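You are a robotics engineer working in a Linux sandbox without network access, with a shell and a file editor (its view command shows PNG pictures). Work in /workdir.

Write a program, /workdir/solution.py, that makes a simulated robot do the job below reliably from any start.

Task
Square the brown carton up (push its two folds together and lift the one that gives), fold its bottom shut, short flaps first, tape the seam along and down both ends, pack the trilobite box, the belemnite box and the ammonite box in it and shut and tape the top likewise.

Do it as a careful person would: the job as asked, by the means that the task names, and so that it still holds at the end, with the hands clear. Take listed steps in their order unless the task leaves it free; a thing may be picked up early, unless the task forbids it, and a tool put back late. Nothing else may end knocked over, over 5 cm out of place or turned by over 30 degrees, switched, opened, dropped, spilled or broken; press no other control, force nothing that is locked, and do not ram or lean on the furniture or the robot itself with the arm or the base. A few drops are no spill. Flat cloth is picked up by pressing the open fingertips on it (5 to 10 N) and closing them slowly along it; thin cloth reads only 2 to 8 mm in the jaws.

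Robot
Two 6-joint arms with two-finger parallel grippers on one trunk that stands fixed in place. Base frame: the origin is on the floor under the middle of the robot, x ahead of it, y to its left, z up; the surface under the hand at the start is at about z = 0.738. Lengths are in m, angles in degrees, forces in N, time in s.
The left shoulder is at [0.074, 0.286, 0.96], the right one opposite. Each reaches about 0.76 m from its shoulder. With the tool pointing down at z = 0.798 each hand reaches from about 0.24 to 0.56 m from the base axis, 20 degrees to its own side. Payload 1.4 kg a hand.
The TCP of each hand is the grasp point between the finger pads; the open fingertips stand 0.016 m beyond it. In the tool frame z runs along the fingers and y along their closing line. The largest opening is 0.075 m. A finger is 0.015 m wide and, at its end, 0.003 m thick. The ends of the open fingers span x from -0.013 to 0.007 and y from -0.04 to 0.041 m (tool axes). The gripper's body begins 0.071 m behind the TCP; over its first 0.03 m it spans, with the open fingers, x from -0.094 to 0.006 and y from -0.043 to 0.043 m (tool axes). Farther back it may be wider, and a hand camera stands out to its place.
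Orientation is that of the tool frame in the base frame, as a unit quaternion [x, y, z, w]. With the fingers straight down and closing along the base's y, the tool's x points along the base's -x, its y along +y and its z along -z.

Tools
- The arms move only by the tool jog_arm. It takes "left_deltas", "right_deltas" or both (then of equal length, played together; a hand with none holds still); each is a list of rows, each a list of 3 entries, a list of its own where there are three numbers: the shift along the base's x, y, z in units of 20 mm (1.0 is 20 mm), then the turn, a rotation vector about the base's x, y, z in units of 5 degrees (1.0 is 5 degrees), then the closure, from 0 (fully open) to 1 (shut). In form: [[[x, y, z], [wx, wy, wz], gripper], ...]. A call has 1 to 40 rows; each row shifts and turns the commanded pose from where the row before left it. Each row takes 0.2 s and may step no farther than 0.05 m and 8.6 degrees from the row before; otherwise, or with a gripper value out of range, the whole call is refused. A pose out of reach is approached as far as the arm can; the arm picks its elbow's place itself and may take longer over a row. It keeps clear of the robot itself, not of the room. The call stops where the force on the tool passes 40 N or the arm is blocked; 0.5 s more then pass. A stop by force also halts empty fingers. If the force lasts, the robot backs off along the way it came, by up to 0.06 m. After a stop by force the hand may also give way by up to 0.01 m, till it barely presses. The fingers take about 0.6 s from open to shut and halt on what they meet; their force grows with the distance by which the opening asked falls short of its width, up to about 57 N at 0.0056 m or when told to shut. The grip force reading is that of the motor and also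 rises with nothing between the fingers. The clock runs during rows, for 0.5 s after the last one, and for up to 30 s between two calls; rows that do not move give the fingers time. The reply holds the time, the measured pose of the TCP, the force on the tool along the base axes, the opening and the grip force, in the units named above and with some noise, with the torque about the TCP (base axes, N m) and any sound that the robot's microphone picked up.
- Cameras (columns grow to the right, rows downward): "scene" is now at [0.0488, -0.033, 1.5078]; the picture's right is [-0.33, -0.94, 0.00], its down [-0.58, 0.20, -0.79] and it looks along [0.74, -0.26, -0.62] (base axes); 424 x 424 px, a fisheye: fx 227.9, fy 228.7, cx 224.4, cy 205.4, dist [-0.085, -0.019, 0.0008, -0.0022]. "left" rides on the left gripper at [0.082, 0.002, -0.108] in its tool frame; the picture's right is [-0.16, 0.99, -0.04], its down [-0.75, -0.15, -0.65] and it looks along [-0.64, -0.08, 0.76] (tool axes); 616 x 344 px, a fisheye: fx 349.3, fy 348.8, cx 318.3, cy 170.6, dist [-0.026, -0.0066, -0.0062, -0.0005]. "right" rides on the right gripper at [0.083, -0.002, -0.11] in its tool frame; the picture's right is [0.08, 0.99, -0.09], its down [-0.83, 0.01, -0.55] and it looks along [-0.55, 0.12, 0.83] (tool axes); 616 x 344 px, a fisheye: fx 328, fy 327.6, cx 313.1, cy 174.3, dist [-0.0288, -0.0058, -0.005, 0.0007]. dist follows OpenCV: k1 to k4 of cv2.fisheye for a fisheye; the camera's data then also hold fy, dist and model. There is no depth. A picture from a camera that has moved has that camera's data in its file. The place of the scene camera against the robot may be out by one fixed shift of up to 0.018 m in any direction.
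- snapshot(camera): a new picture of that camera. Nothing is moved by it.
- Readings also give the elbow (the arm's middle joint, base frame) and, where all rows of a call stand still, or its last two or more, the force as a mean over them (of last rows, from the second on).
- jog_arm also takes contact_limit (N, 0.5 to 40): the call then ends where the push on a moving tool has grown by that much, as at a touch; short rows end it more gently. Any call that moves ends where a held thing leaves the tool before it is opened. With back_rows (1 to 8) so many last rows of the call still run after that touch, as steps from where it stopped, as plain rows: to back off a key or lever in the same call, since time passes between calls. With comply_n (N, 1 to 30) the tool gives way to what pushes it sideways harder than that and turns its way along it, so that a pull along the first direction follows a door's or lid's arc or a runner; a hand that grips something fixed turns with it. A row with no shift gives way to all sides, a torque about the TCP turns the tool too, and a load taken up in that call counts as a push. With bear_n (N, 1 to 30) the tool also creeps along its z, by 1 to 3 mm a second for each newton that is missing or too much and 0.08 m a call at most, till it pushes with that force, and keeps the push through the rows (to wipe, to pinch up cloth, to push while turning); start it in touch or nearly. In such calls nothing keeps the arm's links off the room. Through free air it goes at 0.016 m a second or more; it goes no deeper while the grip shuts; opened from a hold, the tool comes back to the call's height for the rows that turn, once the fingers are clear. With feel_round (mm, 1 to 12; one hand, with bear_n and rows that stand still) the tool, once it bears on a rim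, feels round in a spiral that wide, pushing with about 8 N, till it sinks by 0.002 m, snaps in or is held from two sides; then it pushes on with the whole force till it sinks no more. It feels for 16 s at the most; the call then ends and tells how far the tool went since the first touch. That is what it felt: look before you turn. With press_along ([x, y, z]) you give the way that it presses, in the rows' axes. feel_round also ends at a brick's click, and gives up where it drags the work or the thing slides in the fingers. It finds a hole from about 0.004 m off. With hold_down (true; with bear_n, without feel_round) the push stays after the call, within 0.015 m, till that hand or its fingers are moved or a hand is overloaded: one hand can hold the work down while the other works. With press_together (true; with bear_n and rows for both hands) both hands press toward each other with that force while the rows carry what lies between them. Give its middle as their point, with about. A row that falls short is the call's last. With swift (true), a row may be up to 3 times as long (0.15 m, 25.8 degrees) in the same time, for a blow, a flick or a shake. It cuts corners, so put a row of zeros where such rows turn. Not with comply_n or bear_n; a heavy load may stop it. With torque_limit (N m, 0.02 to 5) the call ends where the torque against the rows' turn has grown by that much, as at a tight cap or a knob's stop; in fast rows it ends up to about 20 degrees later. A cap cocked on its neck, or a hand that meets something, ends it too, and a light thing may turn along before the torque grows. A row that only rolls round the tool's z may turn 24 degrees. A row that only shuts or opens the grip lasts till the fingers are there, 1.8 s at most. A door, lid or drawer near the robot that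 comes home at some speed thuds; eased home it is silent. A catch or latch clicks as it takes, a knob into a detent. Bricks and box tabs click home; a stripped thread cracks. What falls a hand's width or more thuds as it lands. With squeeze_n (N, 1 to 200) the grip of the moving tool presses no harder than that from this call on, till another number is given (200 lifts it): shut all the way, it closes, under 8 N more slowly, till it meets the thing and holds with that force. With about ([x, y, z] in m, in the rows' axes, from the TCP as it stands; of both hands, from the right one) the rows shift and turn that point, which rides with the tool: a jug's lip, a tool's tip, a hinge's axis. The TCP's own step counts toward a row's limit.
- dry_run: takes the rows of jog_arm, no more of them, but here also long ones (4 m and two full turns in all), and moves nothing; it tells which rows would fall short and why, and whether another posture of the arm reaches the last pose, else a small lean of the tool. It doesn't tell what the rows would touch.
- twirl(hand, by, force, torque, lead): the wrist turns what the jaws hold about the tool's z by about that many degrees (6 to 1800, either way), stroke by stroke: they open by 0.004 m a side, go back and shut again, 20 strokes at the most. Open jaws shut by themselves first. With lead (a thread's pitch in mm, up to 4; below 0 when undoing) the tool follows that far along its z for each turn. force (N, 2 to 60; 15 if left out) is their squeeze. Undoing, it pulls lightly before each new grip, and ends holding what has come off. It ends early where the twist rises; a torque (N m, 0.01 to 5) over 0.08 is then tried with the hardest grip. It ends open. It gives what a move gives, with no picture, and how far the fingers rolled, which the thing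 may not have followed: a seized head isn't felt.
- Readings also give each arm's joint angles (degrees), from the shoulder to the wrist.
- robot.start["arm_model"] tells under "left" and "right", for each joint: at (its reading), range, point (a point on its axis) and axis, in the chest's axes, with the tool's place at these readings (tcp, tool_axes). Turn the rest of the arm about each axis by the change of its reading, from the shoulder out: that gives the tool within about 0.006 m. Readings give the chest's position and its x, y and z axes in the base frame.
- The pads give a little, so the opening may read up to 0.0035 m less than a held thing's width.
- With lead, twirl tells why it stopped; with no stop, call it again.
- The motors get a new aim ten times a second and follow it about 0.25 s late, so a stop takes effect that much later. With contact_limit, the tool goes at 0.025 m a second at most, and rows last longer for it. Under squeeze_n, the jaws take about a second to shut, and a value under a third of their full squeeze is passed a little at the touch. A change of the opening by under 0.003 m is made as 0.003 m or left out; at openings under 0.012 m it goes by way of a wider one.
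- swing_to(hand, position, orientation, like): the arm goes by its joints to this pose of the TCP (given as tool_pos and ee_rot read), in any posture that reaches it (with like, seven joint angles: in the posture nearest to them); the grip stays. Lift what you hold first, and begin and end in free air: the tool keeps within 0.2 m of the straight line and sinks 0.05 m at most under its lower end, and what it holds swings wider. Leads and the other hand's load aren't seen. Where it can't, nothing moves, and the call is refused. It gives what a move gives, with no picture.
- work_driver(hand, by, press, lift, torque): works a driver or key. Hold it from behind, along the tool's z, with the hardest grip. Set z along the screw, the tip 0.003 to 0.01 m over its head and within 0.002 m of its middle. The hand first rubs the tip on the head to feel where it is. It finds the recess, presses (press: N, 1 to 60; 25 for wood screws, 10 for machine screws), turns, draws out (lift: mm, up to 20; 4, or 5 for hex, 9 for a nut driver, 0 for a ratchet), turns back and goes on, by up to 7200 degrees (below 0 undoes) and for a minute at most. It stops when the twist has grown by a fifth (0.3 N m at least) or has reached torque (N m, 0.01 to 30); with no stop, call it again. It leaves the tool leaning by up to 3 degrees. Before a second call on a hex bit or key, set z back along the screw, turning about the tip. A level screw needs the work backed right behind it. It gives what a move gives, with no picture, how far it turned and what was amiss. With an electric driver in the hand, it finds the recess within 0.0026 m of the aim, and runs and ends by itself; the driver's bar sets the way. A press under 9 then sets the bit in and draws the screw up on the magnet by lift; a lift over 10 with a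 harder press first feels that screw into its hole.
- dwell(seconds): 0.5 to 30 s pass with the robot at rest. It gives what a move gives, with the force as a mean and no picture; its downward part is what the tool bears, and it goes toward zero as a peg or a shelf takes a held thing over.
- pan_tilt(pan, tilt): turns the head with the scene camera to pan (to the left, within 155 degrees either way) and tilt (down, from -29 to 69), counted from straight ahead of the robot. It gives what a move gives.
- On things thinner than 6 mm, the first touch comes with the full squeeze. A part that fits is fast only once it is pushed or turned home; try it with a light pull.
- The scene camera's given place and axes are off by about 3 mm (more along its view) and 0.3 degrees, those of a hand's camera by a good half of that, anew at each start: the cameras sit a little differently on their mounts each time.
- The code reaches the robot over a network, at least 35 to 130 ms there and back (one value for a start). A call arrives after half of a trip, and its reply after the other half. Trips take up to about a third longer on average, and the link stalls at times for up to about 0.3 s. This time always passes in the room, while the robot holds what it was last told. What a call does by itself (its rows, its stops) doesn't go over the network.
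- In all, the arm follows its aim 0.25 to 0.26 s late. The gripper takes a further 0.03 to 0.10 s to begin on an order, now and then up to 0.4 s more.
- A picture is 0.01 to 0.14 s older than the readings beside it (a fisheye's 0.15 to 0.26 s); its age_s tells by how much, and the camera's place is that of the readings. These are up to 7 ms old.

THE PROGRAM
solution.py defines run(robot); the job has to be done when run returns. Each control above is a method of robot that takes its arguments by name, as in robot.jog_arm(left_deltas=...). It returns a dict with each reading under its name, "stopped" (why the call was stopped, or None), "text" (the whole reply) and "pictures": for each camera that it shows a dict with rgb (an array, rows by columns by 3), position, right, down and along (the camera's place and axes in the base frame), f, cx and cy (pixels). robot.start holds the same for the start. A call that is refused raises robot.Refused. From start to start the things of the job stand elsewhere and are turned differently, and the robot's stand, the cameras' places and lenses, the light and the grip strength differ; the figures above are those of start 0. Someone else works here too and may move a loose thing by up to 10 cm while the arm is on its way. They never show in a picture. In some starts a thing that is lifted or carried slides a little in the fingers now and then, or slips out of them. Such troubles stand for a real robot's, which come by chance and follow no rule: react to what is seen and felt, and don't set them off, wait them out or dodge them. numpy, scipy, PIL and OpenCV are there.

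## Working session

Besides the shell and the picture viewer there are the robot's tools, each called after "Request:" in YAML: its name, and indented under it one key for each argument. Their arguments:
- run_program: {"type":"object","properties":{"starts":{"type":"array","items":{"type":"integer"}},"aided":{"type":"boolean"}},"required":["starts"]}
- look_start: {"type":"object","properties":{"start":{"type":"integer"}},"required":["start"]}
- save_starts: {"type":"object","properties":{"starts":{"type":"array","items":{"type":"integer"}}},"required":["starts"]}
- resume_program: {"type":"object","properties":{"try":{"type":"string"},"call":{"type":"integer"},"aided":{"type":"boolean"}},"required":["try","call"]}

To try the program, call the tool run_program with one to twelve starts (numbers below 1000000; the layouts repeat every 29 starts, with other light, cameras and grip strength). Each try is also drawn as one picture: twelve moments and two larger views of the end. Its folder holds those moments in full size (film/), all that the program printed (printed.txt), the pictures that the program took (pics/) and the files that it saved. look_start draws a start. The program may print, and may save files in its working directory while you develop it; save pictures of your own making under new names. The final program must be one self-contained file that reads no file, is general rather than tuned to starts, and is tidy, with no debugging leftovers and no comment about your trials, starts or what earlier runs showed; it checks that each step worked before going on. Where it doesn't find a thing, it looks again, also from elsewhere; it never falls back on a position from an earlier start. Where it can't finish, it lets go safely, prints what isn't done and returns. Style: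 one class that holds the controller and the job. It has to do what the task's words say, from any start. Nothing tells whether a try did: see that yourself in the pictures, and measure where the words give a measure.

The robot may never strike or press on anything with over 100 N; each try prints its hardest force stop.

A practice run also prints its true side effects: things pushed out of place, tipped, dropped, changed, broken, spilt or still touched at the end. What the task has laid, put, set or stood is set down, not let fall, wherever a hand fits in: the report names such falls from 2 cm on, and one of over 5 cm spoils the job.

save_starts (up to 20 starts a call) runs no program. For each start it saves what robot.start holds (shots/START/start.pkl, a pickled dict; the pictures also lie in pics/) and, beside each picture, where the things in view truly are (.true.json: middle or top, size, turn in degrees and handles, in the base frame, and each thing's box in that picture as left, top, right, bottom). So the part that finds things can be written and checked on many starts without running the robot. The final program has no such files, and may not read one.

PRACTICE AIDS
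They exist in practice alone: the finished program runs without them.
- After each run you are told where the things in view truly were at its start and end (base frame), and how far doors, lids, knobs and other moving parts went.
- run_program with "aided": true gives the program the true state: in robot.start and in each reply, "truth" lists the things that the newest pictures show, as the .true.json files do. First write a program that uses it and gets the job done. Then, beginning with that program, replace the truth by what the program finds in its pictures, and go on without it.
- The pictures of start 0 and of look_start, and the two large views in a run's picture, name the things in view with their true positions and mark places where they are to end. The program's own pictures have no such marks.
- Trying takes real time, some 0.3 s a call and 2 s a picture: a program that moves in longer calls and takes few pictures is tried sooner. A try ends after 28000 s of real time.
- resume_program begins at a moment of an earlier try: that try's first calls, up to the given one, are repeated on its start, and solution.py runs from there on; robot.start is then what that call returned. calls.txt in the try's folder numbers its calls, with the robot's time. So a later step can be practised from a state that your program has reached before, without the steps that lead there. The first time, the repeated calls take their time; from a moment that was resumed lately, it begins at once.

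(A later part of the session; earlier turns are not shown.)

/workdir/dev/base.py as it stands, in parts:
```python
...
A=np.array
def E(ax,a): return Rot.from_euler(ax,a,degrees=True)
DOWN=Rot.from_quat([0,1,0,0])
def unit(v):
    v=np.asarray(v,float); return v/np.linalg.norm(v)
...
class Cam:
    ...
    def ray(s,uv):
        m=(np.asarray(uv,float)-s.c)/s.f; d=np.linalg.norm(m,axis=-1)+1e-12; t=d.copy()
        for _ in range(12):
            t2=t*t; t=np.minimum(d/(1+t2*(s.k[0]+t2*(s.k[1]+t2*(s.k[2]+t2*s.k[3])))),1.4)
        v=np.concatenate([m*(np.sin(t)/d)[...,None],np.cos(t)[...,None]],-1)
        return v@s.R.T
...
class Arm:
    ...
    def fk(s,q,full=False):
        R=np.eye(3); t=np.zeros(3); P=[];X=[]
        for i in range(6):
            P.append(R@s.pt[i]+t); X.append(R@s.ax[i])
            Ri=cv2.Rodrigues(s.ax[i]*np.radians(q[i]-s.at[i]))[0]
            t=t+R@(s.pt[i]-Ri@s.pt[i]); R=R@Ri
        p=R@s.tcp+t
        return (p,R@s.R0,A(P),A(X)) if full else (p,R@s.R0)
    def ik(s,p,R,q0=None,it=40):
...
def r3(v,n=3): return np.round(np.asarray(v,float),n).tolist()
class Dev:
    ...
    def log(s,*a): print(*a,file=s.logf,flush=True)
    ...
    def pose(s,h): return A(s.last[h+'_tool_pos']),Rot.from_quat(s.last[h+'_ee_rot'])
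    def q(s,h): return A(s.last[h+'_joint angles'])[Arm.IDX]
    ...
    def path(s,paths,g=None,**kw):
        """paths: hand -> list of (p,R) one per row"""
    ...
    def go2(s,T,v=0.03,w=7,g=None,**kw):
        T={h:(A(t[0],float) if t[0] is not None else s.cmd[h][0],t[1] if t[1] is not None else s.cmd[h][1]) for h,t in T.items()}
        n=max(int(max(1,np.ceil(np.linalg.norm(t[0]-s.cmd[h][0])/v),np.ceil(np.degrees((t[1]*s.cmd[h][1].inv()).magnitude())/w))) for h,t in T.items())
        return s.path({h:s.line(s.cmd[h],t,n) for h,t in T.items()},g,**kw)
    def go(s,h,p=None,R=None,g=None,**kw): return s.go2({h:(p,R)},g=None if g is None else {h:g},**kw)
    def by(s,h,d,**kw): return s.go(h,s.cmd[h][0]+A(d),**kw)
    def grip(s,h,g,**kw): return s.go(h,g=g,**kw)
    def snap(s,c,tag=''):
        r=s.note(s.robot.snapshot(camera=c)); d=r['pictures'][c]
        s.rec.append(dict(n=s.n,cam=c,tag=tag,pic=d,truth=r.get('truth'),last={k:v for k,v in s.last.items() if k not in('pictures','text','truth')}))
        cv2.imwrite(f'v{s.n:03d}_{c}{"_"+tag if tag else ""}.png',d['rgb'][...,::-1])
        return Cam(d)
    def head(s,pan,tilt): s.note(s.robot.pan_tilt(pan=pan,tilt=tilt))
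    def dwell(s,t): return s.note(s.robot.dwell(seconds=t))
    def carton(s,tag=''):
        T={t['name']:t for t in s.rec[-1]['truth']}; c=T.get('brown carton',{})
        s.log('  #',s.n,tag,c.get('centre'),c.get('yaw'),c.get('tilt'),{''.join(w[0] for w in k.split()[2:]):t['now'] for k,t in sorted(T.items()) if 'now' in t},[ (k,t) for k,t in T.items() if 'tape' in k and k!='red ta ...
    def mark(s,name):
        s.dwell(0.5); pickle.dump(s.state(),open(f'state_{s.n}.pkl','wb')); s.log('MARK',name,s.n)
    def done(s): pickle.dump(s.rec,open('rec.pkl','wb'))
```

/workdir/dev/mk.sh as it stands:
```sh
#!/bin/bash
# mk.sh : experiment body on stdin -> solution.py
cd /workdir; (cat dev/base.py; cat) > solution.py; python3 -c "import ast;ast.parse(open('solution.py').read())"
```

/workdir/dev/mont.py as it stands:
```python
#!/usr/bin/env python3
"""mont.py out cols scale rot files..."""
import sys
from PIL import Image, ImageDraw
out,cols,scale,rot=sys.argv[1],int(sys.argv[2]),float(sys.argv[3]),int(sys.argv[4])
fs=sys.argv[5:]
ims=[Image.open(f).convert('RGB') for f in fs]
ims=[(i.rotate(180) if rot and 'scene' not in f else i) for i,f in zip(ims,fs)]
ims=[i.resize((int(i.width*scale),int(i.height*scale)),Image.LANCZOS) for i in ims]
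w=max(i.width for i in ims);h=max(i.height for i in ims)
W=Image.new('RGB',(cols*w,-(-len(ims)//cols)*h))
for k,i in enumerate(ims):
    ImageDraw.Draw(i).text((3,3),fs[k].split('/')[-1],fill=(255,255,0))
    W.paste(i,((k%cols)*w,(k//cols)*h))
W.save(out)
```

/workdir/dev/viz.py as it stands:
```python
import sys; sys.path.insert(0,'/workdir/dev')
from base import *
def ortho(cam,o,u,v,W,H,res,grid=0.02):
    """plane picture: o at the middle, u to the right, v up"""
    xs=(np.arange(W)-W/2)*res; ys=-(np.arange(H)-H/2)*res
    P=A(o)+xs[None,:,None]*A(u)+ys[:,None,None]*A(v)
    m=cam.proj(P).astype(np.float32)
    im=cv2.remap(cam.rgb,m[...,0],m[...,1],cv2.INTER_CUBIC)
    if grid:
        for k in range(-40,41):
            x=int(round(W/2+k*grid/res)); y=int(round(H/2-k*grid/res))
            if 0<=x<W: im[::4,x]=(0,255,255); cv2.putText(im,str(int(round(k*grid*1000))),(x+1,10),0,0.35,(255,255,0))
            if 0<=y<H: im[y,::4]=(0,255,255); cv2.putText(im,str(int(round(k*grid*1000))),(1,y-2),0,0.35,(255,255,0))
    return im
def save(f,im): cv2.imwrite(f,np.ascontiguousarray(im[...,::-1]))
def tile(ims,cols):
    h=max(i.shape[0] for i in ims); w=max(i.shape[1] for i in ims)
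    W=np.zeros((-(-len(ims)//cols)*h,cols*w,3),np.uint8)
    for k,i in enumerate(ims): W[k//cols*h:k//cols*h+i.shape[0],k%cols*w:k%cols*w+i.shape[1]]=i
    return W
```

```bash
cd /workdir/runs/; cd $(ls -d 0* | tail -1); cat log.txt; python3 /workdir/dev/mont.py /tmp/a.png 3 1 1 v*right.png v*left.png
```

```text
2 t5.0 r p[0.341,-0.427,0.878] e[-6,2,0] r[-1,0,-1] F[-4.3,2.2,-1] T[0.03,0.06,-0.03] w0.075 q[-22,21,103,56,91,-11] 
3 t6.1 r p[0.343,-0.429,0.792] e[-4,0,4] r[-0,1,-0] F[0.2,0.3,1.1] T[0.01,0.04,-0.02] w0.075 q[-22,31,110,39,91,-12] 
4 t7.5 r p[0.348,-0.429,0.77] e[-2,0,11] r[0,0,0] F[-2.6,-0.5,5.7] T[0.11,-0.2,0.06] w0.075 q[-22,35,110,35,90,-12] 
6 t8.7 r p[0.351,-0.43,0.767] e[0,-1,9] r[-0,0,-0] F[-1.6,0.3,8.3] T[-0.37,-0.29,0.03] w0.0221 q[-22,35,110,34,90,-12] 
8 t11.7 r p[0.341,-0.427,0.858] e[-9,2,-20] r[1,3,-0] F[1,0.1,-6.1] T[-0.03,0.26,0.02] w0.0217 q[-22,26,102,56,90,-12] 
{'name': 'red tape gun', 'centre': [0.397, -0.417, 0.848], 'size': [0.307, 0.125, 0.058], 'yaw': -12.0, 'tilt': 4, 'foot_top_z': [0.807, 0.889], 'handles': [[0.302, -0.415, 0.854]]}
MARK lifted 11
12 t14.8 r p[0.341,-0.343,0.866] e[11,-143,6] r[-1,1,-50] F[0.7,0.2,0.5] T[0.01,0.03,0.01] w0.0 q[-5,18,111,53,90,-24] {'stopped': 'stopped in row 5 (right hand): the held thing left the tool; the commanded pose is now the measured one', 'stopped in row 5 (right hand)': 'the held thing left the tool; the commanded pose is now the measured one'}
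{'name': 'red tape gun', 'centre': [0.421, -0.378, 0.762], 'size': [0.307, 0.125, 0.058], 'yaw': 9.0, 'tilt': 0, 'foot_top_z': [0.733, 0.791], 'handles': [[0.332, -0.41, 0.762]]}
14 t17.4 l p[0.41,0.005,0.927] e[-154,415,85] r[-3,-3,18] F[-6.1,4.2,-2] T[-0.17,-0.22,-0.04] w0.075 q[38,53,39,84,90,26] {'left hand out of reach, approached as far as the arm can': 'row 10 (row 10: joint 4 at its end (1 is at the shoulder); short by 0.027 m and 1.0 degrees)'}
17 t19.3 l p[0.411,0.003,0.93] e[-153,427,100] r[-11,-11,48] F[-5.8,3.9,-2.3] T[-0.15,-0.2,-0.03] w0.075 q[38,53,38,84,90,26] {'left hand out of reach, approached as far as the arm can': 'row 1 (row 1: joint 4 at its end (1 is at the shoulder); short by 0.026 m and 3.0 degrees)'}
20 t21.4 l p[0.419,-0.016,0.923] e[-132,342,89] r[22,21,73] F[-3.3,2,-0.7] T[-0.18,-0.23,0.05] w0.075 q[39,58,32,84,90,25] {'left hand out of reach, approached as far as the arm can': 'row 1 (row 1: joint 4 at its end (1 is at the shoulder); short by 0.011 m and 2.0 degrees)'}
23 t23.4 l p[0.433,-0.046,0.913] e[-135,300,99] r[41,24,80] F[-3,1.3,-0.6] T[-0.2,-0.29,0.04] w0.075 q[41,65,19,83,88,18] {'left hand out of reach, approached as far as the arm can': 'row 2 (row 2: joint 4 at its end (1 is at the shoulder); short by 0.014 m and 4.0 degrees)'}
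26 t26.7 l p[0.34,0.153,0.988] e[-10,3,-12] r[3,4,0] F[3.3,-2.1,2.3] T[-0.06,-0.05,0.06] w0.075 q[28,24,74,86,90,-2] 
27 t28.8 r p[0.361,-0.198,0.97] e[1,2,-0] r[0,-1,-2] F[-2.2,-1.4,-1] T[0.03,-0.03,-0.01] w0.0 q[24,16,89,74,90,-44] 
28 t30.0 r p[0.358,-0.2,0.97] e[-2,0,-0] r[-9,-49,-15] F[-3.3,-1.5,-2.3] T[-0.03,-0.08,-0.02] w0.0 q[22,24,78,87,85,-51] {'right hand out of reach, approached as far as the arm can': 'row 3 (row 3: joint 4 at its end (1 is at the shoulder); short by 0.001 m and 7.0 degrees)'}
{'name': 'red tape gun', 'centre': [0.421, -0.378, 0.762], 'size': [0.307, 0.125, 0.058], 'yaw': 9.0, 'tilt': 0, 'foot_top_z': [0.733, 0.791], 'handles': [[0.332, -0.41, 0.762]]}
31 t32.0 l p[0.383,0.016,1.012] e[-17,16,-15] r[7,5,1] F[4.5,-3.5,1.6] T[0.07,0.04,0.06] w0.075 q[41,16,83,50,87,-7] 
34 t34.7 l p[0.394,0.01,0.973] e[-17,15,-23] r[8,5,2] F[2.4,-2.5,0.5] T[0.04,0.08,0.05] w0.075 q[35,2,123,-4,70,-12] 
37 t37.3 l p[0.388,-0.017,0.99] e[-18,6,-1] r[4,4,-2] F[0.5,0.6,2.2] T[0.1,0.06,-0.06] w0.075 q[50,1,133,-28,108,3] 
```

View /tmp/a.png

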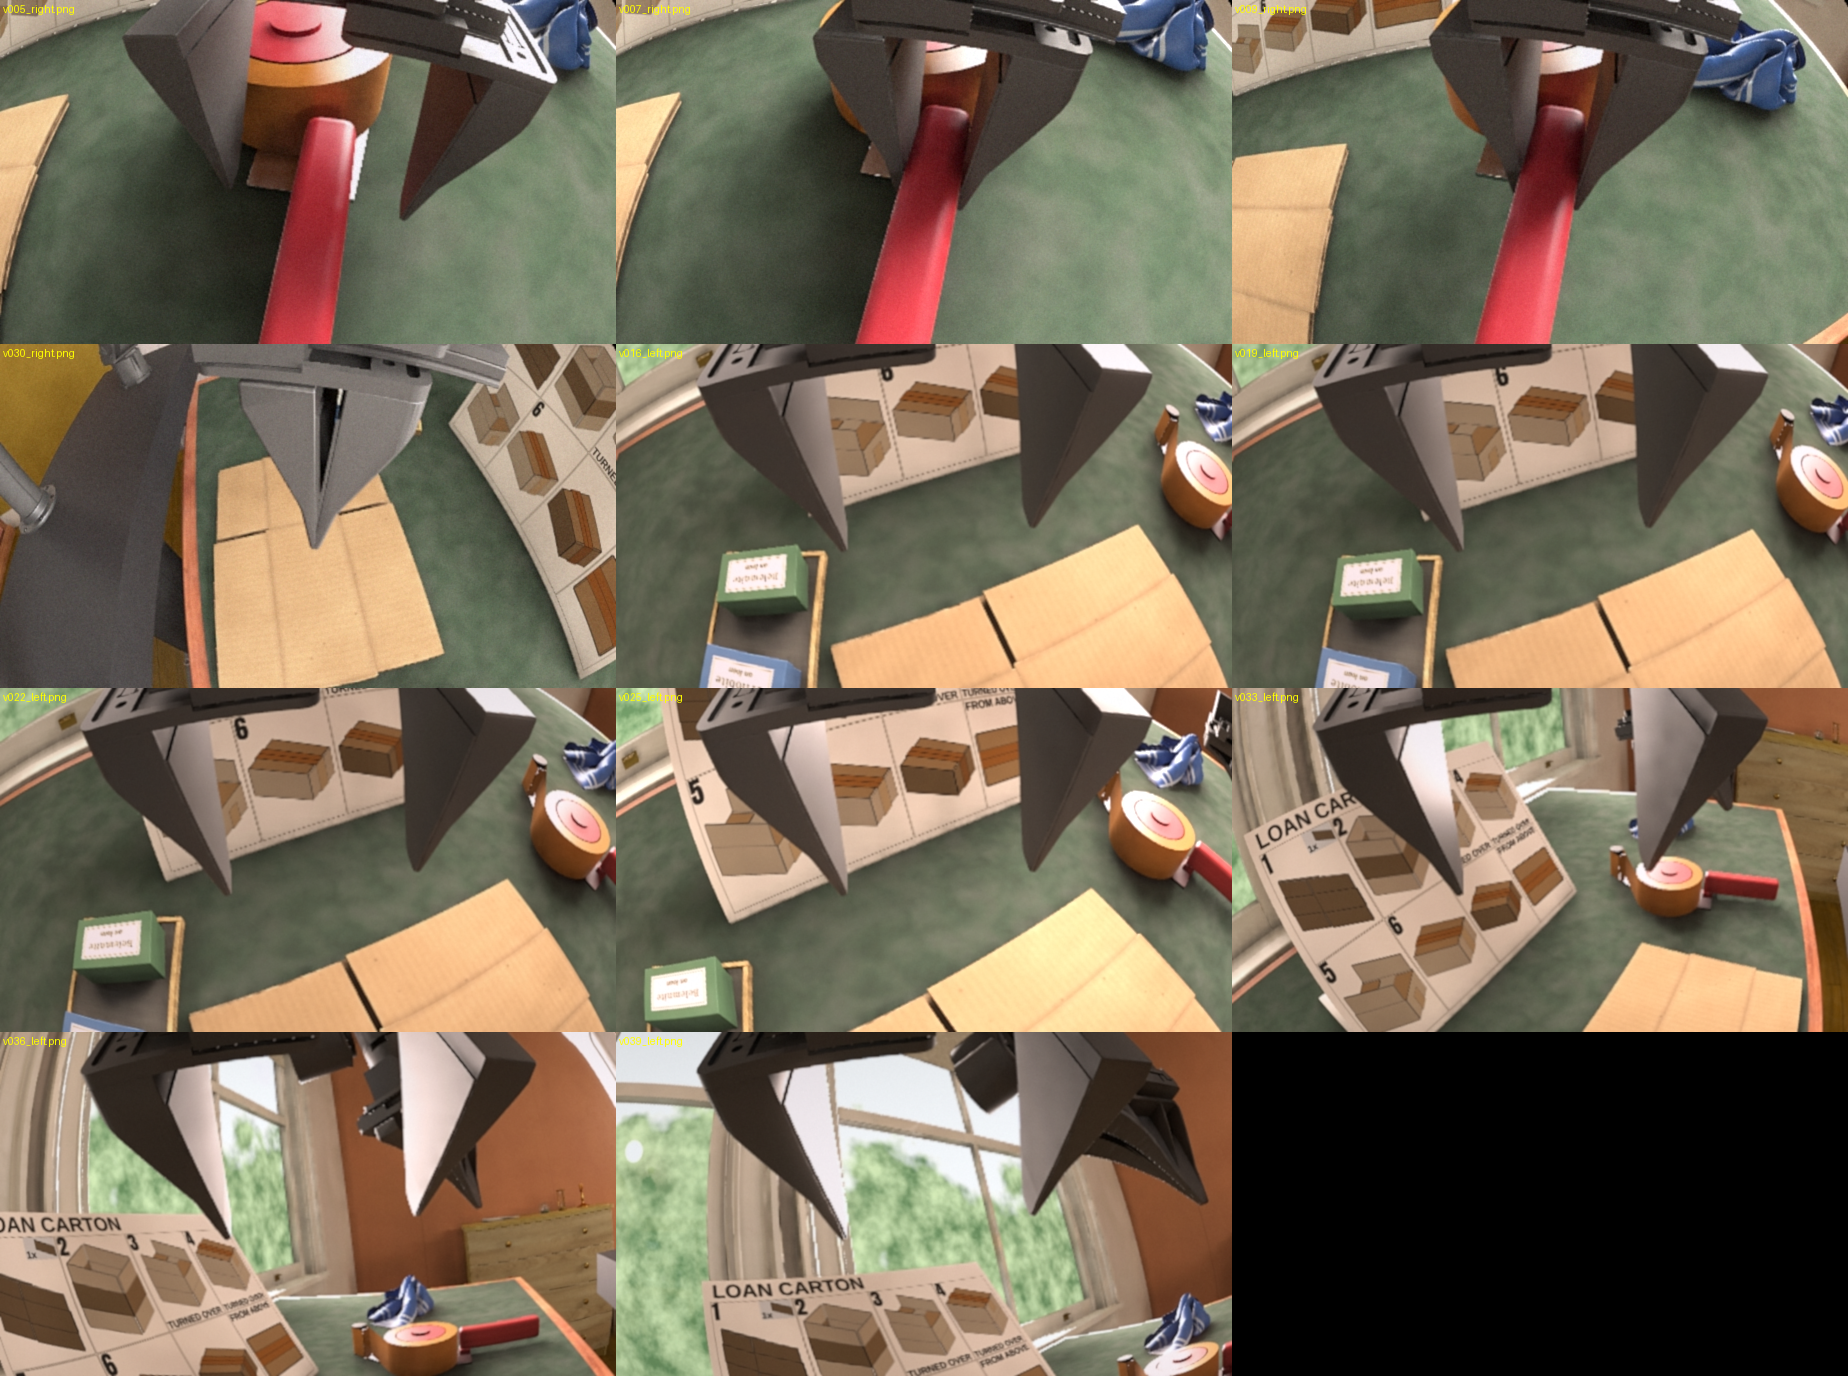

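```bash
cd /workdir; cat >> dev/base.py <<'EOF'
    def arm(s,h):
        if not hasattr(s,'arms'):
            m=pickle.load(open('/workdir/shots/1/start.pkl','rb'))['arm_model']; s.arms={k:Arm(m[k]) for k in m}
        return s.arms[h]
    def ok(s,h,p,R,margin=5):
        a=s.arm(h); q,e=a.ik(A(p,float),R,[0,30,90,40,90,0])
        m=np.minimum(q-a.rng[:,0],a.rng[:,1]-q); m[2]-=10
        return e<1e-3 and m.min()>margin
    def look(s,h,T,view,dist,tag='',px=(313,90.),zmin=0.78):
        if not hasattr(s,'mount'): s.mount={}
        if h not in s.mount:
            c=s.snap(h,'m'); p,R=s.pose(h); s.mount[h]=(R.inv().apply(c.p-p),R.inv().apply(c.ray(px)))
        cp,cv=s.mount[h]; view=unit(view); best=None
        for roll in range(0,360,10):
            R=Rot.from_rotvec(view*np.radians(roll))*Rot.align_vectors([view],[cv])[0]
            p=A(T)-R.apply(cp+cv*dist)
            if p[2]>zmin and s.ok(h,p,R):
                cost=(R*s.cmd[h][1].inv()).magnitude()
                if best is None or cost<best[0]: best=(cost,p,R)
        if best is None: s.log('no view',T,view); return
        s.jgo(h,best[1],best[2]); s.dwell(0.5); return s.snap(h,tag)
    def jgo(s,h,p,R,step=5,**kw):
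        a=s.arm(h); q0,_=a.ik(*s.cmd[h],s.q(h)); q1,e=a.ik(A(p,float),R,[0,30,90,40,90,0])
        if e>1e-3: s.log('IK fails',h,r3(p),r3(q1,0),e)
        n=int(np.abs(q1-q0).max()/step)+1
        while True:
            P=[a.fk(q0+(q1-q0)*i/n) for i in range(n+1)]; P=[(x,Rot.from_matrix(y)) for x,y in P]; P[0]=s.cmd[h]
            if all(np.linalg.norm(u[0]-v[0])<0.045 and (u[1]*v[1].inv()).magnitude()<0.14 for u,v in zip(P,P[1:])) or n>200: break
            n+=2
        return s.path({h:P[1:]},**kw)
EOF
dev/mk.sh <<'EOF'
def run(robot):
    d=Dev(robot)
    d.head(-10,60)
    d.go('right',[0.33,-0.12,0.84],DOWN)
    T=[0.36,-0.12,0.92]
    d.look('left',T,[0,-1,0],0.3,'side',px=(313,60.))
    d.go('right',[0.374,-0.164,0.84],E('z',90)*DOWN); d.dwell(0.5); d.snap('left','front_open')
    d.grip('right',1); d.dwell(0.5); d.snap('left','front_shut'); 
    d.go('right',[0.374,-0.076,0.84],E('z',-80)*DOWN); d.dwell(0.5); d.snap('left','back_shut')
    d.go('right',[0.33,-0.2,0.88],DOWN,g=0)
    for k in range(3):
        d.snap('scene')
        G=d.truth['red tape gun']; Rg=E('z',G['yaw']); c=A(G['centre'])
        P=c+Rg.apply([-0.052,-0.0175,-0.006])
        d.go('right',P+[0,0,0.12],Rg*E('y',-20)*DOWN,g=0)
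        d.go('right',P+[0,0,0.04]); e=d.cmd['right'][0]-d.pose('right')[0]
        d.go('right',P+e*[1,1,0],v=0.01)
        d.grip('right',1)
        d.by('right',[0,0,0.12],v=0.01)
        r=d.go('right',[0.33,-0.22,0.86],E('z',70)*E('y',-20)*DOWN,v=0.015,w=4); d.snap('scene'); d.log(d.truth['red tape gun'])
        if not r['stopped']: break
    G=d.truth['red tape gun']; H=A(G['centre'])+E('z',G['yaw']).apply([0.135,-0.04,0])
    d.mark('show')
    d.look('left',H,[0,-1,-0.1],0.16,'g')
    d.look('left',H,[0.7,-1,-0.2],0.16,'g')
    d.look('left',H,[0.2,-1,-1],0.17,'g')
    d.look('left',H,[0,-0.1,-1],0.18,'g')
    d.look('left',H,[0,-1,-0.3],0.25,'g')
    d.go('right',[0.43,-0.2,0.86],E('z',118)*E('y',-20)*DOWN,v=0.015,w=4); d.snap('scene'); d.log(d.truth['red tape gun'])
    G=d.truth['red tape gun']; H=A(G['centre'])+E('z',G['yaw']).apply([0.135,-0.04,0])
    d.look('left',H,[-0.2,-1,-0.1],0.16,'g')
    d.look('left',H,[-0.7,-1,-0.4],0.16,'g')
    d.done()
EOF
```

```text
(no output)
```

Request:
run_program:
  starts: [1]
  aided: true

```text
start 1: the program ran to its end; ended at 75 s after 48 calls; force stops 0; side effects: loan gun is still touched; picture: runs/007_start1/film.png
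truly, at the start (base frame, m): brown carton middle [0.326, 0.002, 0.735], turned -88.0 degrees; trilobite box middle [0.413, 0.177, 0.759], turned 69.0 degrees; brown carton inside top [0.287, 0.001, 0.806], turned -88.0 degrees; belemnite box middle [0.506, 0.15, 0.759], turned 80.0 degrees; ammonite box middle [0.336, 0.209, 0.759], turned -120.0 degrees; brown carton front bottom flap middle [0.245, 0.0, 0.735], turned to 0.0 degrees (shut 90.0, open 0.0); brown carton left bottom flap middle [0.248, 0.03, 0.741], turned to 0.0 degrees (shut 90.0, open 0.0); brown carton back bottom flap middle [0.249, -0.14, 0.743], turned to 0.0 degrees (shut 90.0, open 0.0); brown carton left wall middle [0.325, 0.032, 0.741], turned to 2.0 degrees (shut 90.0, open 0.0); brown carton back wall middle [0.33, -0.138, 0.743], turned to 178.0 degrees (shut 90.0, open 0.0); brown carton front top flap middle [0.408, 0.004, 0.735], turned to 0.0 degrees (shut 90.0, open 0.0); brown carton left top flap middle [0.403, 0.034, 0.741], turned to 0.0 degrees (shut 90.0, open 0.0); brown carton back top flap middle [0.411, -0.135, 0.743], turned to 0.0 degrees (shut 90.0, open 0.0); loan board middle [0.42, 0.18, 0.738], turned -106.0 degrees; carton leaflet middle [0.691, -0.106, 0.865], turned -87.0 degrees; red tape gun middle [0.401, -0.421, 0.762], turned -10.0 degrees
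truly, at the end (base frame, m): trilobite box middle [0.413, 0.177, 0.759], turned 69.0 degrees; brown carton inside top [0.287, 0.001, 0.806], turned -88.0 degrees; belemnite box middle [0.506, 0.15, 0.759], turned 80.0 degrees; ammonite box middle [0.336, 0.209, 0.759], turned -120.0 degrees; red tape gun middle [0.394, -0.179, 0.855], turned 116.0 degrees; brown carton back top flap middle [0.411, -0.135, 0.743], turned to 0.0 degrees (shut 90.0, open 0.0); brown carton right wall middle [0.331, -0.168, 0.737], turned to 2.0 degrees (shut 90.0, open 0.0); brown carton left top flap middle [0.403, 0.034, 0.741], turned to 0.0 degrees (shut 90.0, open 0.0); brown carton front top flap middle [0.408, 0.004, 0.735], turned to 0.0 degrees (shut 90.0, open 0.0); brown carton back wall middle [0.33, -0.138, 0.743], turned to 178.0 degrees (shut 90.0, open 0.0); brown carton left wall middle [0.325, 0.032, 0.741], turned to 2.0 degrees (shut 90.0, open 0.0); brown carton left bottom flap middle [0.248, 0.03, 0.741], turned to 0.0 degrees (shut 90.0, open 0.0); brown carton front bottom flap middle [0.245, 0.0, 0.735], turned to 0.0 degrees (shut 90.0, open 0.0); brown carton right bottom flap middle [0.253, -0.17, 0.737], turned to -0.0 degrees (shut 90.0, open 0.0); brown carton back bottom flap middle [0.249, -0.14, 0.743], turned to 0.0 degrees (shut 90.0, open 0.0); loan board middle [0.42, 0.18, 0.738], turned -106.0 degrees
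truly, parts that move: brown carton front bottom flap turns from 90 (shut) to 0 (open) degrees: 0 at the start, 0 to 0 on the way, 0 at the end; brown carton left bottom flap turns from 90 (shut) to 0 (open) degrees: 0 at the start, 0 to 0 on the way, 0 at the end; brown carton back bottom flap turns from 90 (shut) to 0 (open) degrees: 0 at the start, 0 to 0 on the way, 0 at the end; brown carton left wall turns from 90 (shut) to 0 (open) degrees: 2 at the start, 2 to 2 on the way, 2 at the end; brown carton back wall turns from 90 (shut) to 0 (open) degrees: 178 at the start, 178 to 178 on the way, 178 at the end; brown carton front top flap turns from 90 (shut) to 0 (open) degrees: 0 at the start, 0 to 0 on the way, 0 at the end; brown carton left top flap turns from 90 (shut) to 0 (open) degrees: 0 at the start, 0 to 0 on the way, 0 at the end; brown carton back top flap turns from 90 (shut) to 0 (open) degrees: 0 at the start, 0 to 0 on the way, 0 at the end
```

```bash
cd /workdir/runs/; cd $(ls -d 0* | tail -1); cut -c1-250 log.txt; python3 /workdir/dev/mont.py /tmp/a.png 3 1 1 v*left_[sfbg]*.png
```

```text
2 t3.1 r p[0.33,-0.118,0.848] e[-1,2,8] r[-0,-0,-1] F[-0.9,1.1,0.7] T[0.01,0.08,-0.02] w0.075 q[30,26,104,50,90,31] 
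4 t7.5 l p[0.39,0.058,0.95] e[-3,3,-0] r[2,0,0] F[-4.2,-1.3,0.2] T[0.11,0.04,0] w0.075 q[13,42,82,66,9,-35] 
7 t11.7 r p[0.37,-0.164,0.833] e[-4,-0,-7] r[-1,1,-2] F[2.9,2.4,0] T[-0.02,-0.01,-0.07] w0.075 q[30,28,104,49,90,-58] 
10 t14.0 r p[0.373,-0.164,0.834] e[-1,0,-6] r[-1,1,-0] F[3.7,2.4,-1.1] T[-0.01,0.05,0] w0.0 q[30,28,104,49,90,-60] 
13 t20.8 r p[0.374,-0.081,0.832] e[0,-5,-8] r[-1,1,1] F[4,2.1,-0.8] T[-0.03,0.02,0.02] w0.0 q[29,30,102,50,90,108] 
16 t24.9 r p[0.333,-0.197,0.875] e[3,3,-5] r[-0,-0,-2] F[2.7,1.6,0.4] T[-0.01,-0.05,-0.05] w0.075 q[18,18,109,54,90,20] 
18 t27.1 r p[0.342,-0.427,0.878] e[-5,2,2] r[-0,1,-1] F[0.4,0.3,0] T[-0.01,0.08,-0.05] w0.075 q[-24,5,123,34,86,-12] 
19 t28.2 r p[0.343,-0.428,0.8] e[-4,1,4] r[0,1,-0] F[0.9,0.6,1.2] T[-0.02,0.09,-0.03] w0.075 q[-25,16,131,15,86,-14] 
20 t29.8 r p[0.351,-0.432,0.762] e[0,-2,6] r[-0,0,-0] F[0.3,0.7,1.8] T[-0.01,0.08,-0.01] w0.075 q[-25,23,133,4,85,-14] 
21 t30.9 r p[0.352,-0.433,0.762] e[2,-3,6] r[-1,-0,-0] F[-1,1.8,8] T[-0.31,-0.02,0.01] w0.0221 q[-25,23,133,4,86,-14] 
22 t33.9 r p[0.335,-0.424,0.855] e[-16,6,-21] r[1,4,0] F[-0.1,0.3,-6.4] T[-0.02,0.22,0] w0.0217 q[-25,9,124,32,86,-14] 
23 t38.6 r p[0.322,-0.233,0.853] e[-9,-13,-7] r[-3,1,-2] F[-3,-0.4,-2.8] T[-0.3,-0.03,-0.03] w0.0217 q[13,3,131,36,76,-54] 
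{'name': 'red tape gun', 'centre': [0.321, -0.189, 0.852], 'size': [0.307, 0.125, 0.058], 'yaw': 67.0, 'tilt': 2, 'foot_top_z': [0.818, 0.886], 'handles': [[0.301, -0.282, 0.854]]}
MARK show 25
26 t42.4 l p[0.438,-0.044,0.894] e[-6,5,7] r[-1,0,-1] F[-5.5,0.7,1.4] T[-0.05,0.03,-0.03] w0.075 q[24,54,74,21,15,6] 
29 t46.5 l p[0.417,-0.036,0.879] e[-2,4,-13] r[1,2,-1] F[3.5,-1.3,-2.5] T[0.02,0.01,-0.06] w0.075 q[28,33,121,-37,50,44] 
32 t52.4 l p[0.448,-0.06,0.911] e[4,-1,10] r[-1,-1,1] F[-5.9,3.3,-1.4] T[-0.06,-0.02,0.02] w0.075 q[30,59,44,60,50,23] 
35 t57.0 l p[0.442,-0.044,0.896] e[-1,-0,-7] r[-1,1,-1] F[0.1,0.5,-0.9] T[-0.1,-0.01,-0.01] w0.075 q[30,59,43,76,67,88] 
38 t61.8 l p[0.455,0.041,0.886] e[-0,-1,7] r[2,-1,-0] F[0.7,-0.3,1.4] T[0.05,0,-0.01] w0.075 q[13,70,54,70,11,17] 
41 t66.1 r p[0.431,-0.207,0.854] e[1,-7,-6] r[-2,-1,-1] F[-3.9,-0.6,-3.8] T[-0.22,-0.22,-0.02] w0.0217 q[13,30,94,60,73,-105] 
{'name': 'red tape gun', 'centre': [0.396, -0.178, 0.855], 'size': [0.307, 0.125, 0.058], 'yaw': 116.0, 'tilt': 0, 'foot_top_z': [0.824, 0.885], 'handles': [[0.452, -0.255, 0.854]]}
43 t69.5 l p[0.409,-0.016,0.881] e[-2,-1,-9] r[0,2,1] F[3.8,0.3,-0.9] T[-0.04,0.05,0.05] w0.075 q[23,68,49,78,13,-38] 
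46 t73.5 l p[0.378,-0.023,0.901] e[-0,-2,-8] r[1,3,1] F[6.6,-3.2,0.2] T[-0.04,0.05,0.03] w0.075 q[31,51,58,81,34,-90] 
```

View /tmp/a.png

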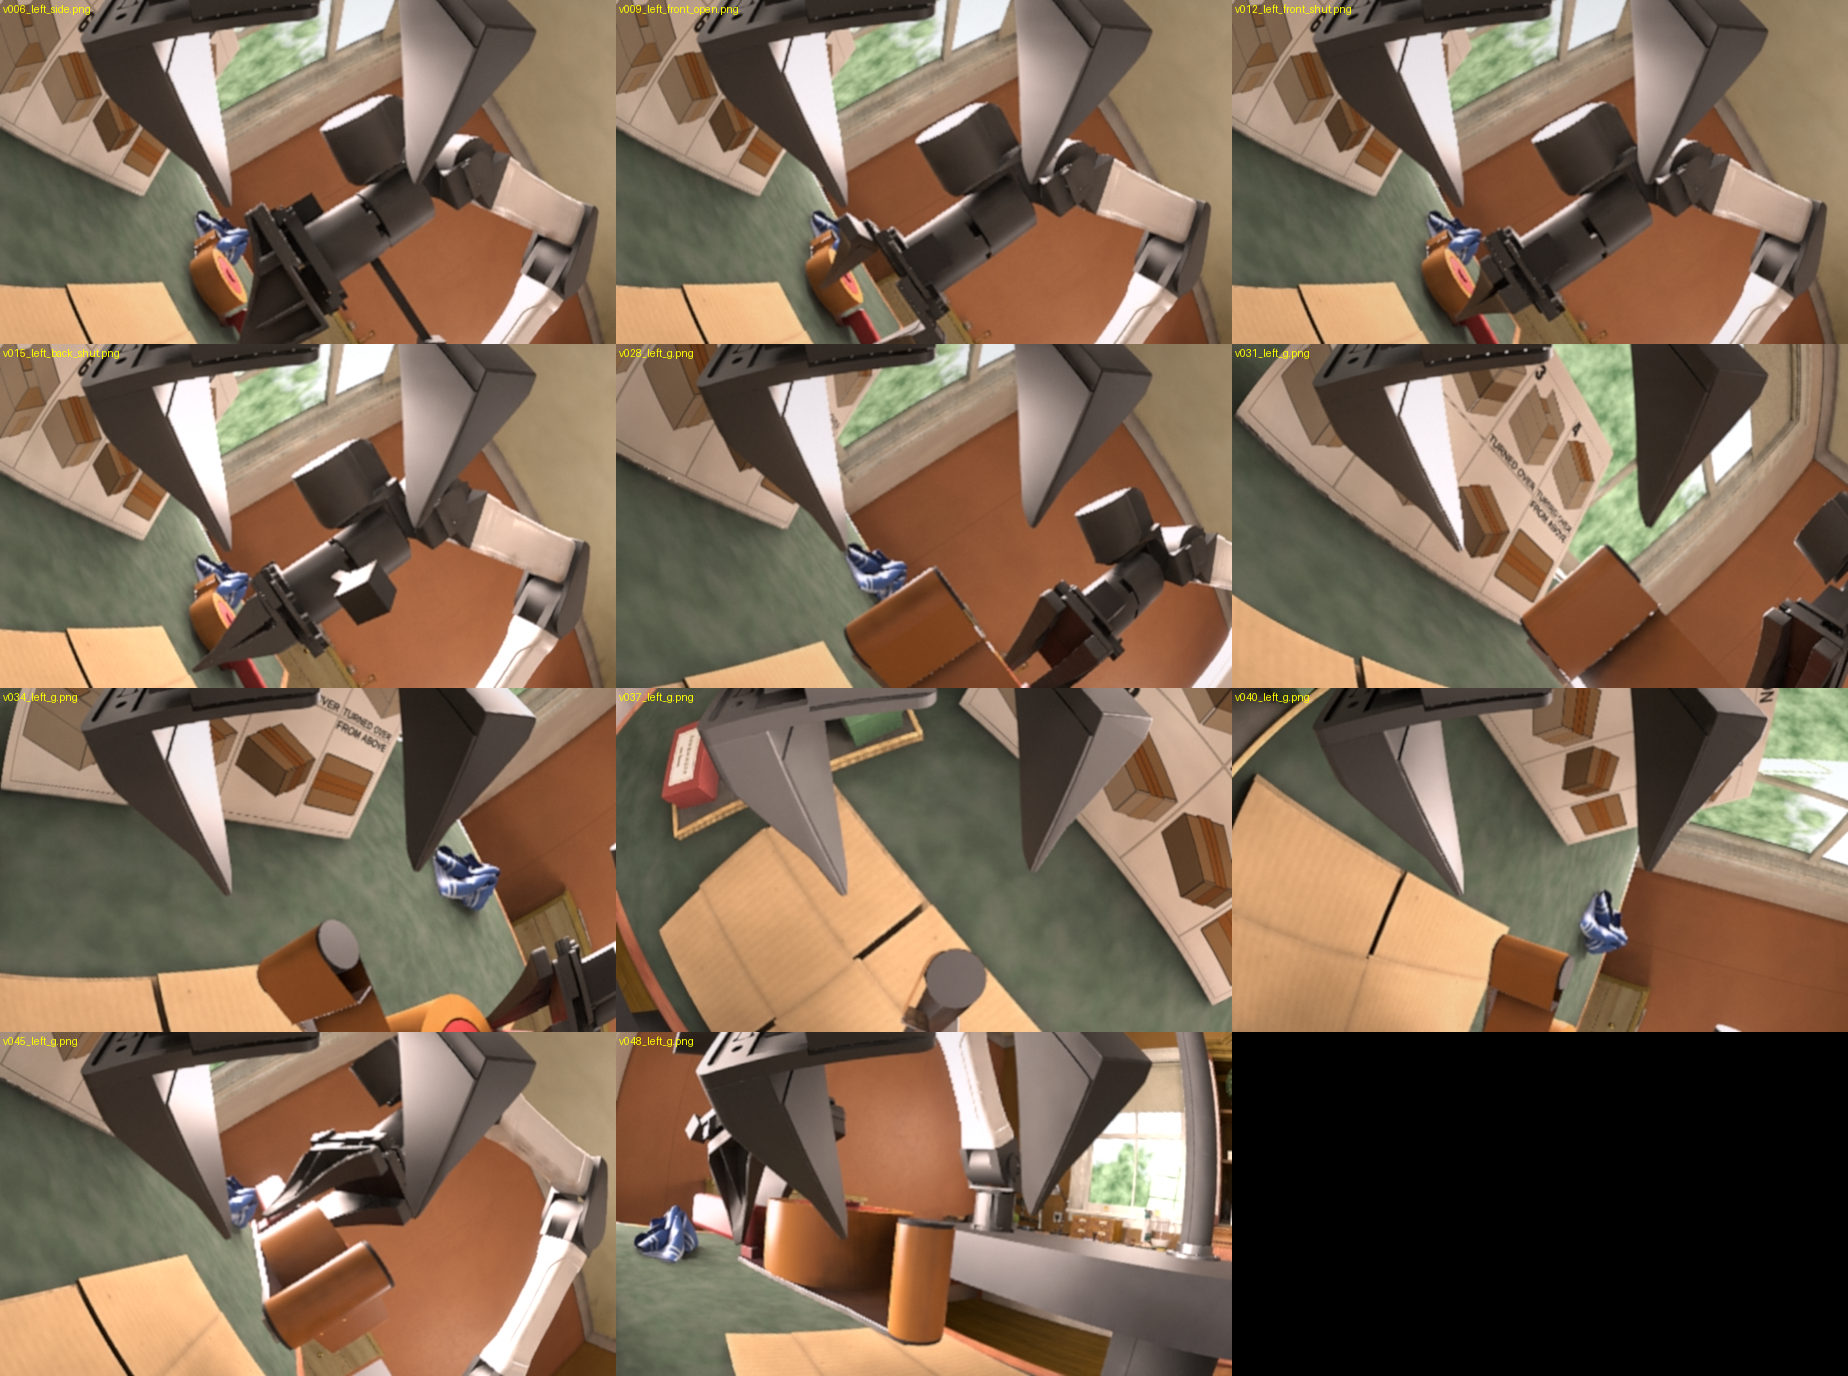

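```bash
cd /workdir; python3 - <<'EOF'
import sys; sys.path.insert(0,'/workdir/dev')
from viz import *
R={r['n']:r for r in pickle.load(open('runs/007_start1/rec.pkl','rb'))}
def tool(r): return A(r['last']['right_tool_pos']),Rot.from_quat(r['last']['right_ee_rot'])
ims=[]
p,T=tool(R[6]); ims.append(ortho(Cam(R[6]['pic']),p+T.apply([0,0.02,-0.1]),T.apply([-1,0,0]),T.apply([0,0,-1]),480,560,0.0006))
p,T=tool(R[9]); ims.append(ortho(Cam(R[9]['pic']),p+T.apply([-0.06,0,-0.1]),T.apply([0,-1,0]),T.apply([0,0,-1]),360,560,0.0006))
p,T=tool(R[12]); ims.append(ortho(Cam(R[12]['pic']),p+T.apply([-0.044,0,-0.1]),T.apply([0,-1,0]),T.apply([0,0,-1]),360,560,0.0006))
p,T=tool(R[15]); ims.append(ortho(Cam(R[15]['pic']),p+T.apply([0,0,-0.1]),T.apply([0,1,0]),T.apply([0,0,-1]),360,560,0.0006))
a=np.hstack(ims)
def crop(n,x,y,w=130):
    im=R[n]['pic']['rgb'][::-1,::-1]; y=min(y,344-w//2)
    return cv2.resize(im[y-w//2:y+w//2,x-w//2:x+w//2],(390,390),interpolation=cv2.INTER_CUBIC)
b=np.hstack([crop(31,370,280,180),crop(34,325,290),crop(37,330,300,100),crop(45,325,260,170)])
save('/tmp/a.png',np.vstack([a,b]))
EOF
```

```text
(no output)
```

View /tmp/a.png

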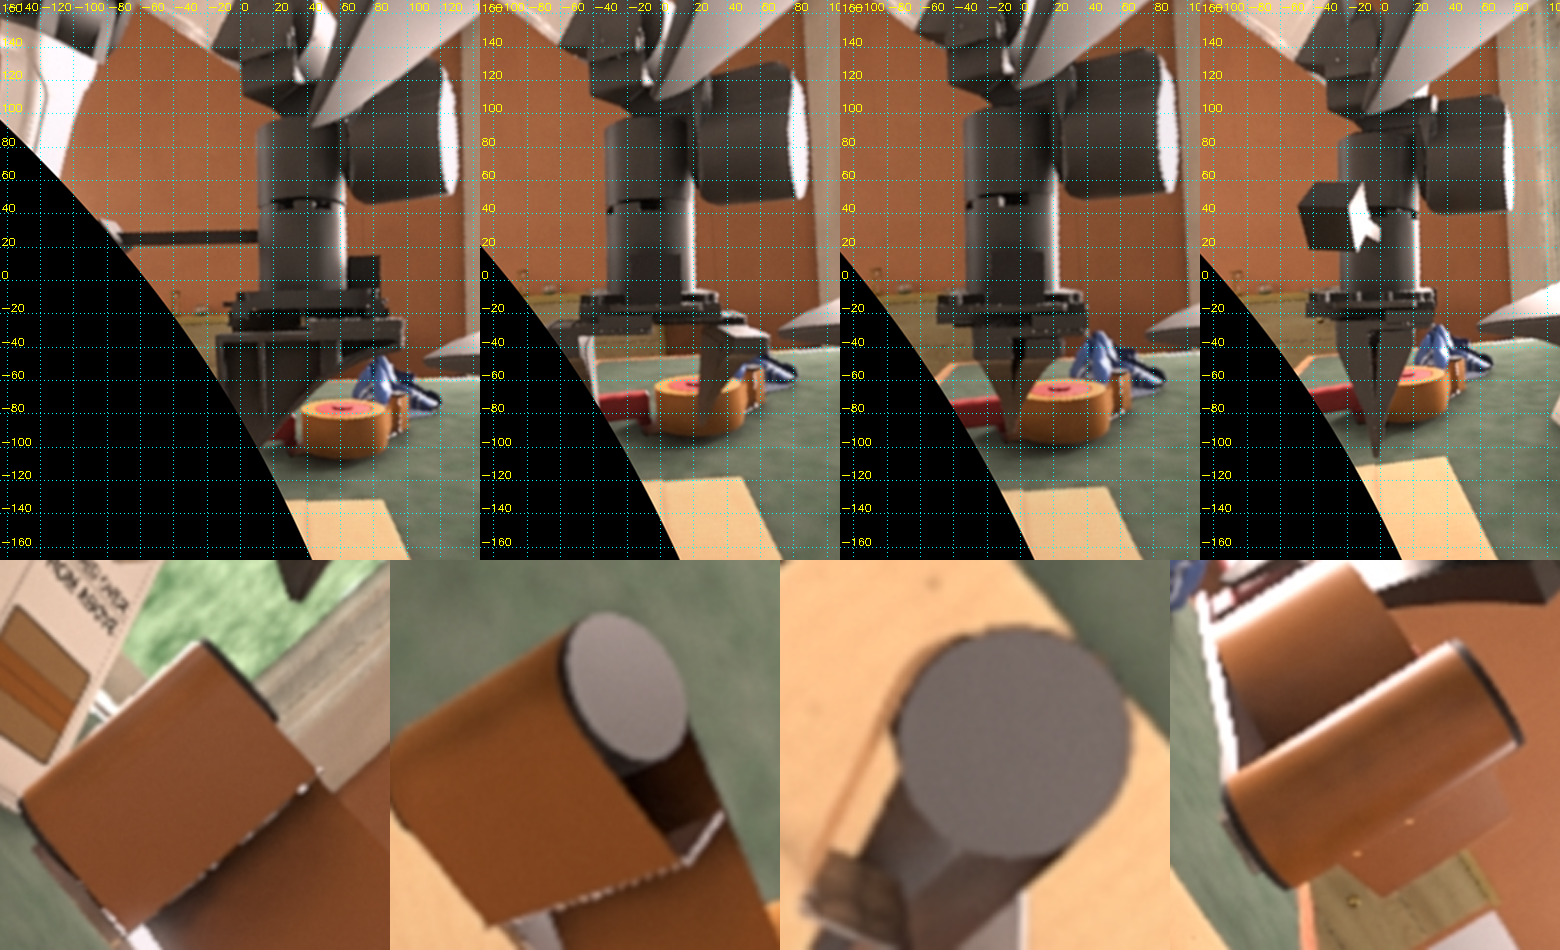

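```bash
cd /workdir
dev/mk.sh <<'EOF'
def run(robot):
    d=Dev(robot)
    d.head(-10,60)
    C=d.truth['brown carton']; Rc=E('z',C['yaw']+90); s=Rc.apply([0,-1,0]); Z=A([0,0,1.]); T=0.733
    L=A(C['centre'])-0.1*s; L[2]=T
    def tip(p,R): return (A(p)-R.apply([-0.003,0,0.016]),R)
    RL=lambda t:Rc*E('x',-t)*DOWN
    RR=lambda t:Rc*E('x',t)*DOWN
    d.go2({'left':tip(L-0.012*s+0.08*Z,RL(10)),'right':tip(L+0.365*s+0.08*Z,RR(40))},g={'left':1,'right':1})
    d.go2({'left':tip(L-0.012*s-0.006*Z,RL(10)),'right':tip(L+0.365*s-0.006*Z,RR(40))},v=0.015)
    d.snap('left'); d.snap('right'); d.carton()
    d.mark('down')
    for k in [0.345,0.335,0.325]:
        d.go2({'left':tip(L-0.0*s-0.006*Z,RL(10)),'right':tip(L+k*s-0.003*Z,RR(40))},v=0.005); d.snap('scene'); d.carton()
    for a in [10,20,35,50,70,90]:
        F=L+(0.2+0.13*np.cos(np.radians(a))-0.005)*s+0.12*np.sin(np.radians(a))*Z
        d.go2({'left':tip(L-0.006*Z,RL(max(10,a-55))),'right':tip(F,RR(45))},v=0.008); d.snap('scene'); d.carton(a)
    d.mark('square')
    d.by('right',0.08*s,v=0.01); d.snap('scene'); d.carton('released')
    d.dwell(10); d.snap('scene'); d.carton('10s')
    for a in [100,115]:
        F=L+(0.2+0.13*np.cos(np.radians(a))-0.005)*s+0.12*np.sin(np.radians(a))*Z
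        d.go2({'left':tip(L-0.006*Z,RL(max(10,a-58))),'right':tip(F,RR(45))},v=0.008); d.snap('scene'); d.carton(a)
        d.by('right',0.12*s,v=0.01); d.snap('scene'); d.carton('released')
        d.dwell(10); d.snap('scene'); d.carton('10s')
    d.mark('end')
    d.done()
EOF
cat > dev/last.sh <<'EOF'
#!/bin/bash
cd /workdir/runs; echo /workdir/runs/$(ls -d [0-9]* | sort -n | tail -${1:-1} | head -1)
EOF
chmod +x dev/last.sh
```

```text
(no output)
```

Request:
run_program:
  starts: [1]
  aided: true

```text
start 1: the program ran to its end; ended at 70 s after 42 calls; force stops 0; side effects: loan trilobite is still touched; loan ammonite is still touched; picture: runs/008_start1/film.png
truly, at the start (base frame, m): brown carton middle [0.326, 0.002, 0.735], turned -88.0 degrees; trilobite box middle [0.413, 0.177, 0.759], turned 69.0 degrees; brown carton inside top [0.287, 0.001, 0.806], turned -88.0 degrees; belemnite box middle [0.506, 0.15, 0.759], turned 80.0 degrees; ammonite box middle [0.336, 0.209, 0.759], turned -120.0 degrees; brown carton front bottom flap middle [0.245, 0.0, 0.735], turned to 0.0 degrees (shut 90.0, open 0.0); brown carton left bottom flap middle [0.248, 0.03, 0.741], turned to 0.0 degrees (shut 90.0, open 0.0); brown carton back bottom flap middle [0.249, -0.14, 0.743], turned to 0.0 degrees (shut 90.0, open 0.0); brown carton left wall middle [0.325, 0.032, 0.741], turned to 2.0 degrees (shut 90.0, open 0.0); brown carton back wall middle [0.33, -0.138, 0.743], turned to 178.0 degrees (shut 90.0, open 0.0); brown carton front top flap middle [0.408, 0.004, 0.735], turned to 0.0 degrees (shut 90.0, open 0.0); brown carton left top flap middle [0.403, 0.034, 0.741], turned to 0.0 degrees (shut 90.0, open 0.0); brown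 carton back top flap middle [0.411, -0.135, 0.743], turned to 0.0 degrees (shut 90.0, open 0.0); loan board middle [0.42, 0.18, 0.738], turned -106.0 degrees; carton leaflet middle [0.691, -0.106, 0.865], turned -87.0 degrees; red tape gun middle [0.401, -0.421, 0.762], turned -10.0 degrees
truly, at the end (base frame, m): brown carton middle [0.323, 0.007, 0.735], turned -91.0 degrees; trilobite box middle [0.427, 0.165, 0.758], turned 74.0 degrees; brown carton inside top [0.283, 0.008, 0.806], turned -91.0 degrees; belemnite box middle [0.51, 0.147, 0.758], turned 81.0 degrees; ammonite box middle [0.341, 0.204, 0.758], turned -119.0 degrees; brown carton left wall middle [0.323, 0.037, 0.741], turned to 2.0 degrees (shut 90.0, open 0.0); brown carton left top flap middle [0.401, 0.036, 0.741], turned to 0.0 degrees (shut 90.0, open 0.0); brown carton back wall middle [0.319, -0.133, 0.743], turned to 178.0 degrees (shut 90.0, open 0.0); brown carton right wall middle [0.319, -0.163, 0.737], turned to 2.0 degrees (shut 90.0, open 0.0); brown carton left bottom flap middle [0.246, 0.039, 0.741], turned to 0.0 degrees (shut 90.0, open 0.0); loan board middle [0.425, 0.177, 0.738], turned -106.0 degrees; brown carton front top flap middle [0.404, 0.005, 0.735], turned to -0.0 degrees (shut 90.0, open 0.0); brown carton right top flap middle [0.396, -0.165, 0.737], turned to 0.0 degrees (shut 90.0, open 0.0); brown carton back top flap middle [0.401, -0.135, 0.743], turned to 0.1 degrees (shut 90.0, open 0.0); brown carton front bottom flap middle [0.241, 0.009, 0.735], turned to -0.0 degrees (shut 90.0, open 0.0); brown carton right bottom flap middle [0.241, -0.161, 0.737], turned to -0.0 degrees (shut 90.0, open 0.0)
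truly, parts that move: brown carton front bottom flap turns from 90 (shut) to 0 (open) degrees: 0 at the start, 0 to 0 on the way, -0 at the end; brown carton left bottom flap turns from 90 (shut) to 0 (open) degrees: 0 at the start, 0 to 0 on the way, 0 at the end; brown carton back bottom flap turns from 90 (shut) to 0 (open) degrees: 0 at the start, 0 to 0.1 on the way, 0.1 at the end; brown carton left wall turns from 90 (shut) to 0 (open) degrees: 2 at the start, 2 to 2 on the way, 2 at the end; brown carton back wall turns from 90 (shut) to 0 (open) degrees: 178 at the start, 178 to 178 on the way, 178 at the end; brown carton front top flap turns from 90 (shut) to 0 (open) degrees: 0 at the start, 0 to 0 on the way, -0 at the end; brown carton left top flap turns from 90 (shut) to 0 (open) degrees: 0 at the start, 0 to 0 on the way, 0 at the end; brown carton back top flap turns from 90 (shut) to 0 (open) degrees: 0 at the start, 0 to 0.1 on the way, 0.1 at the end
```

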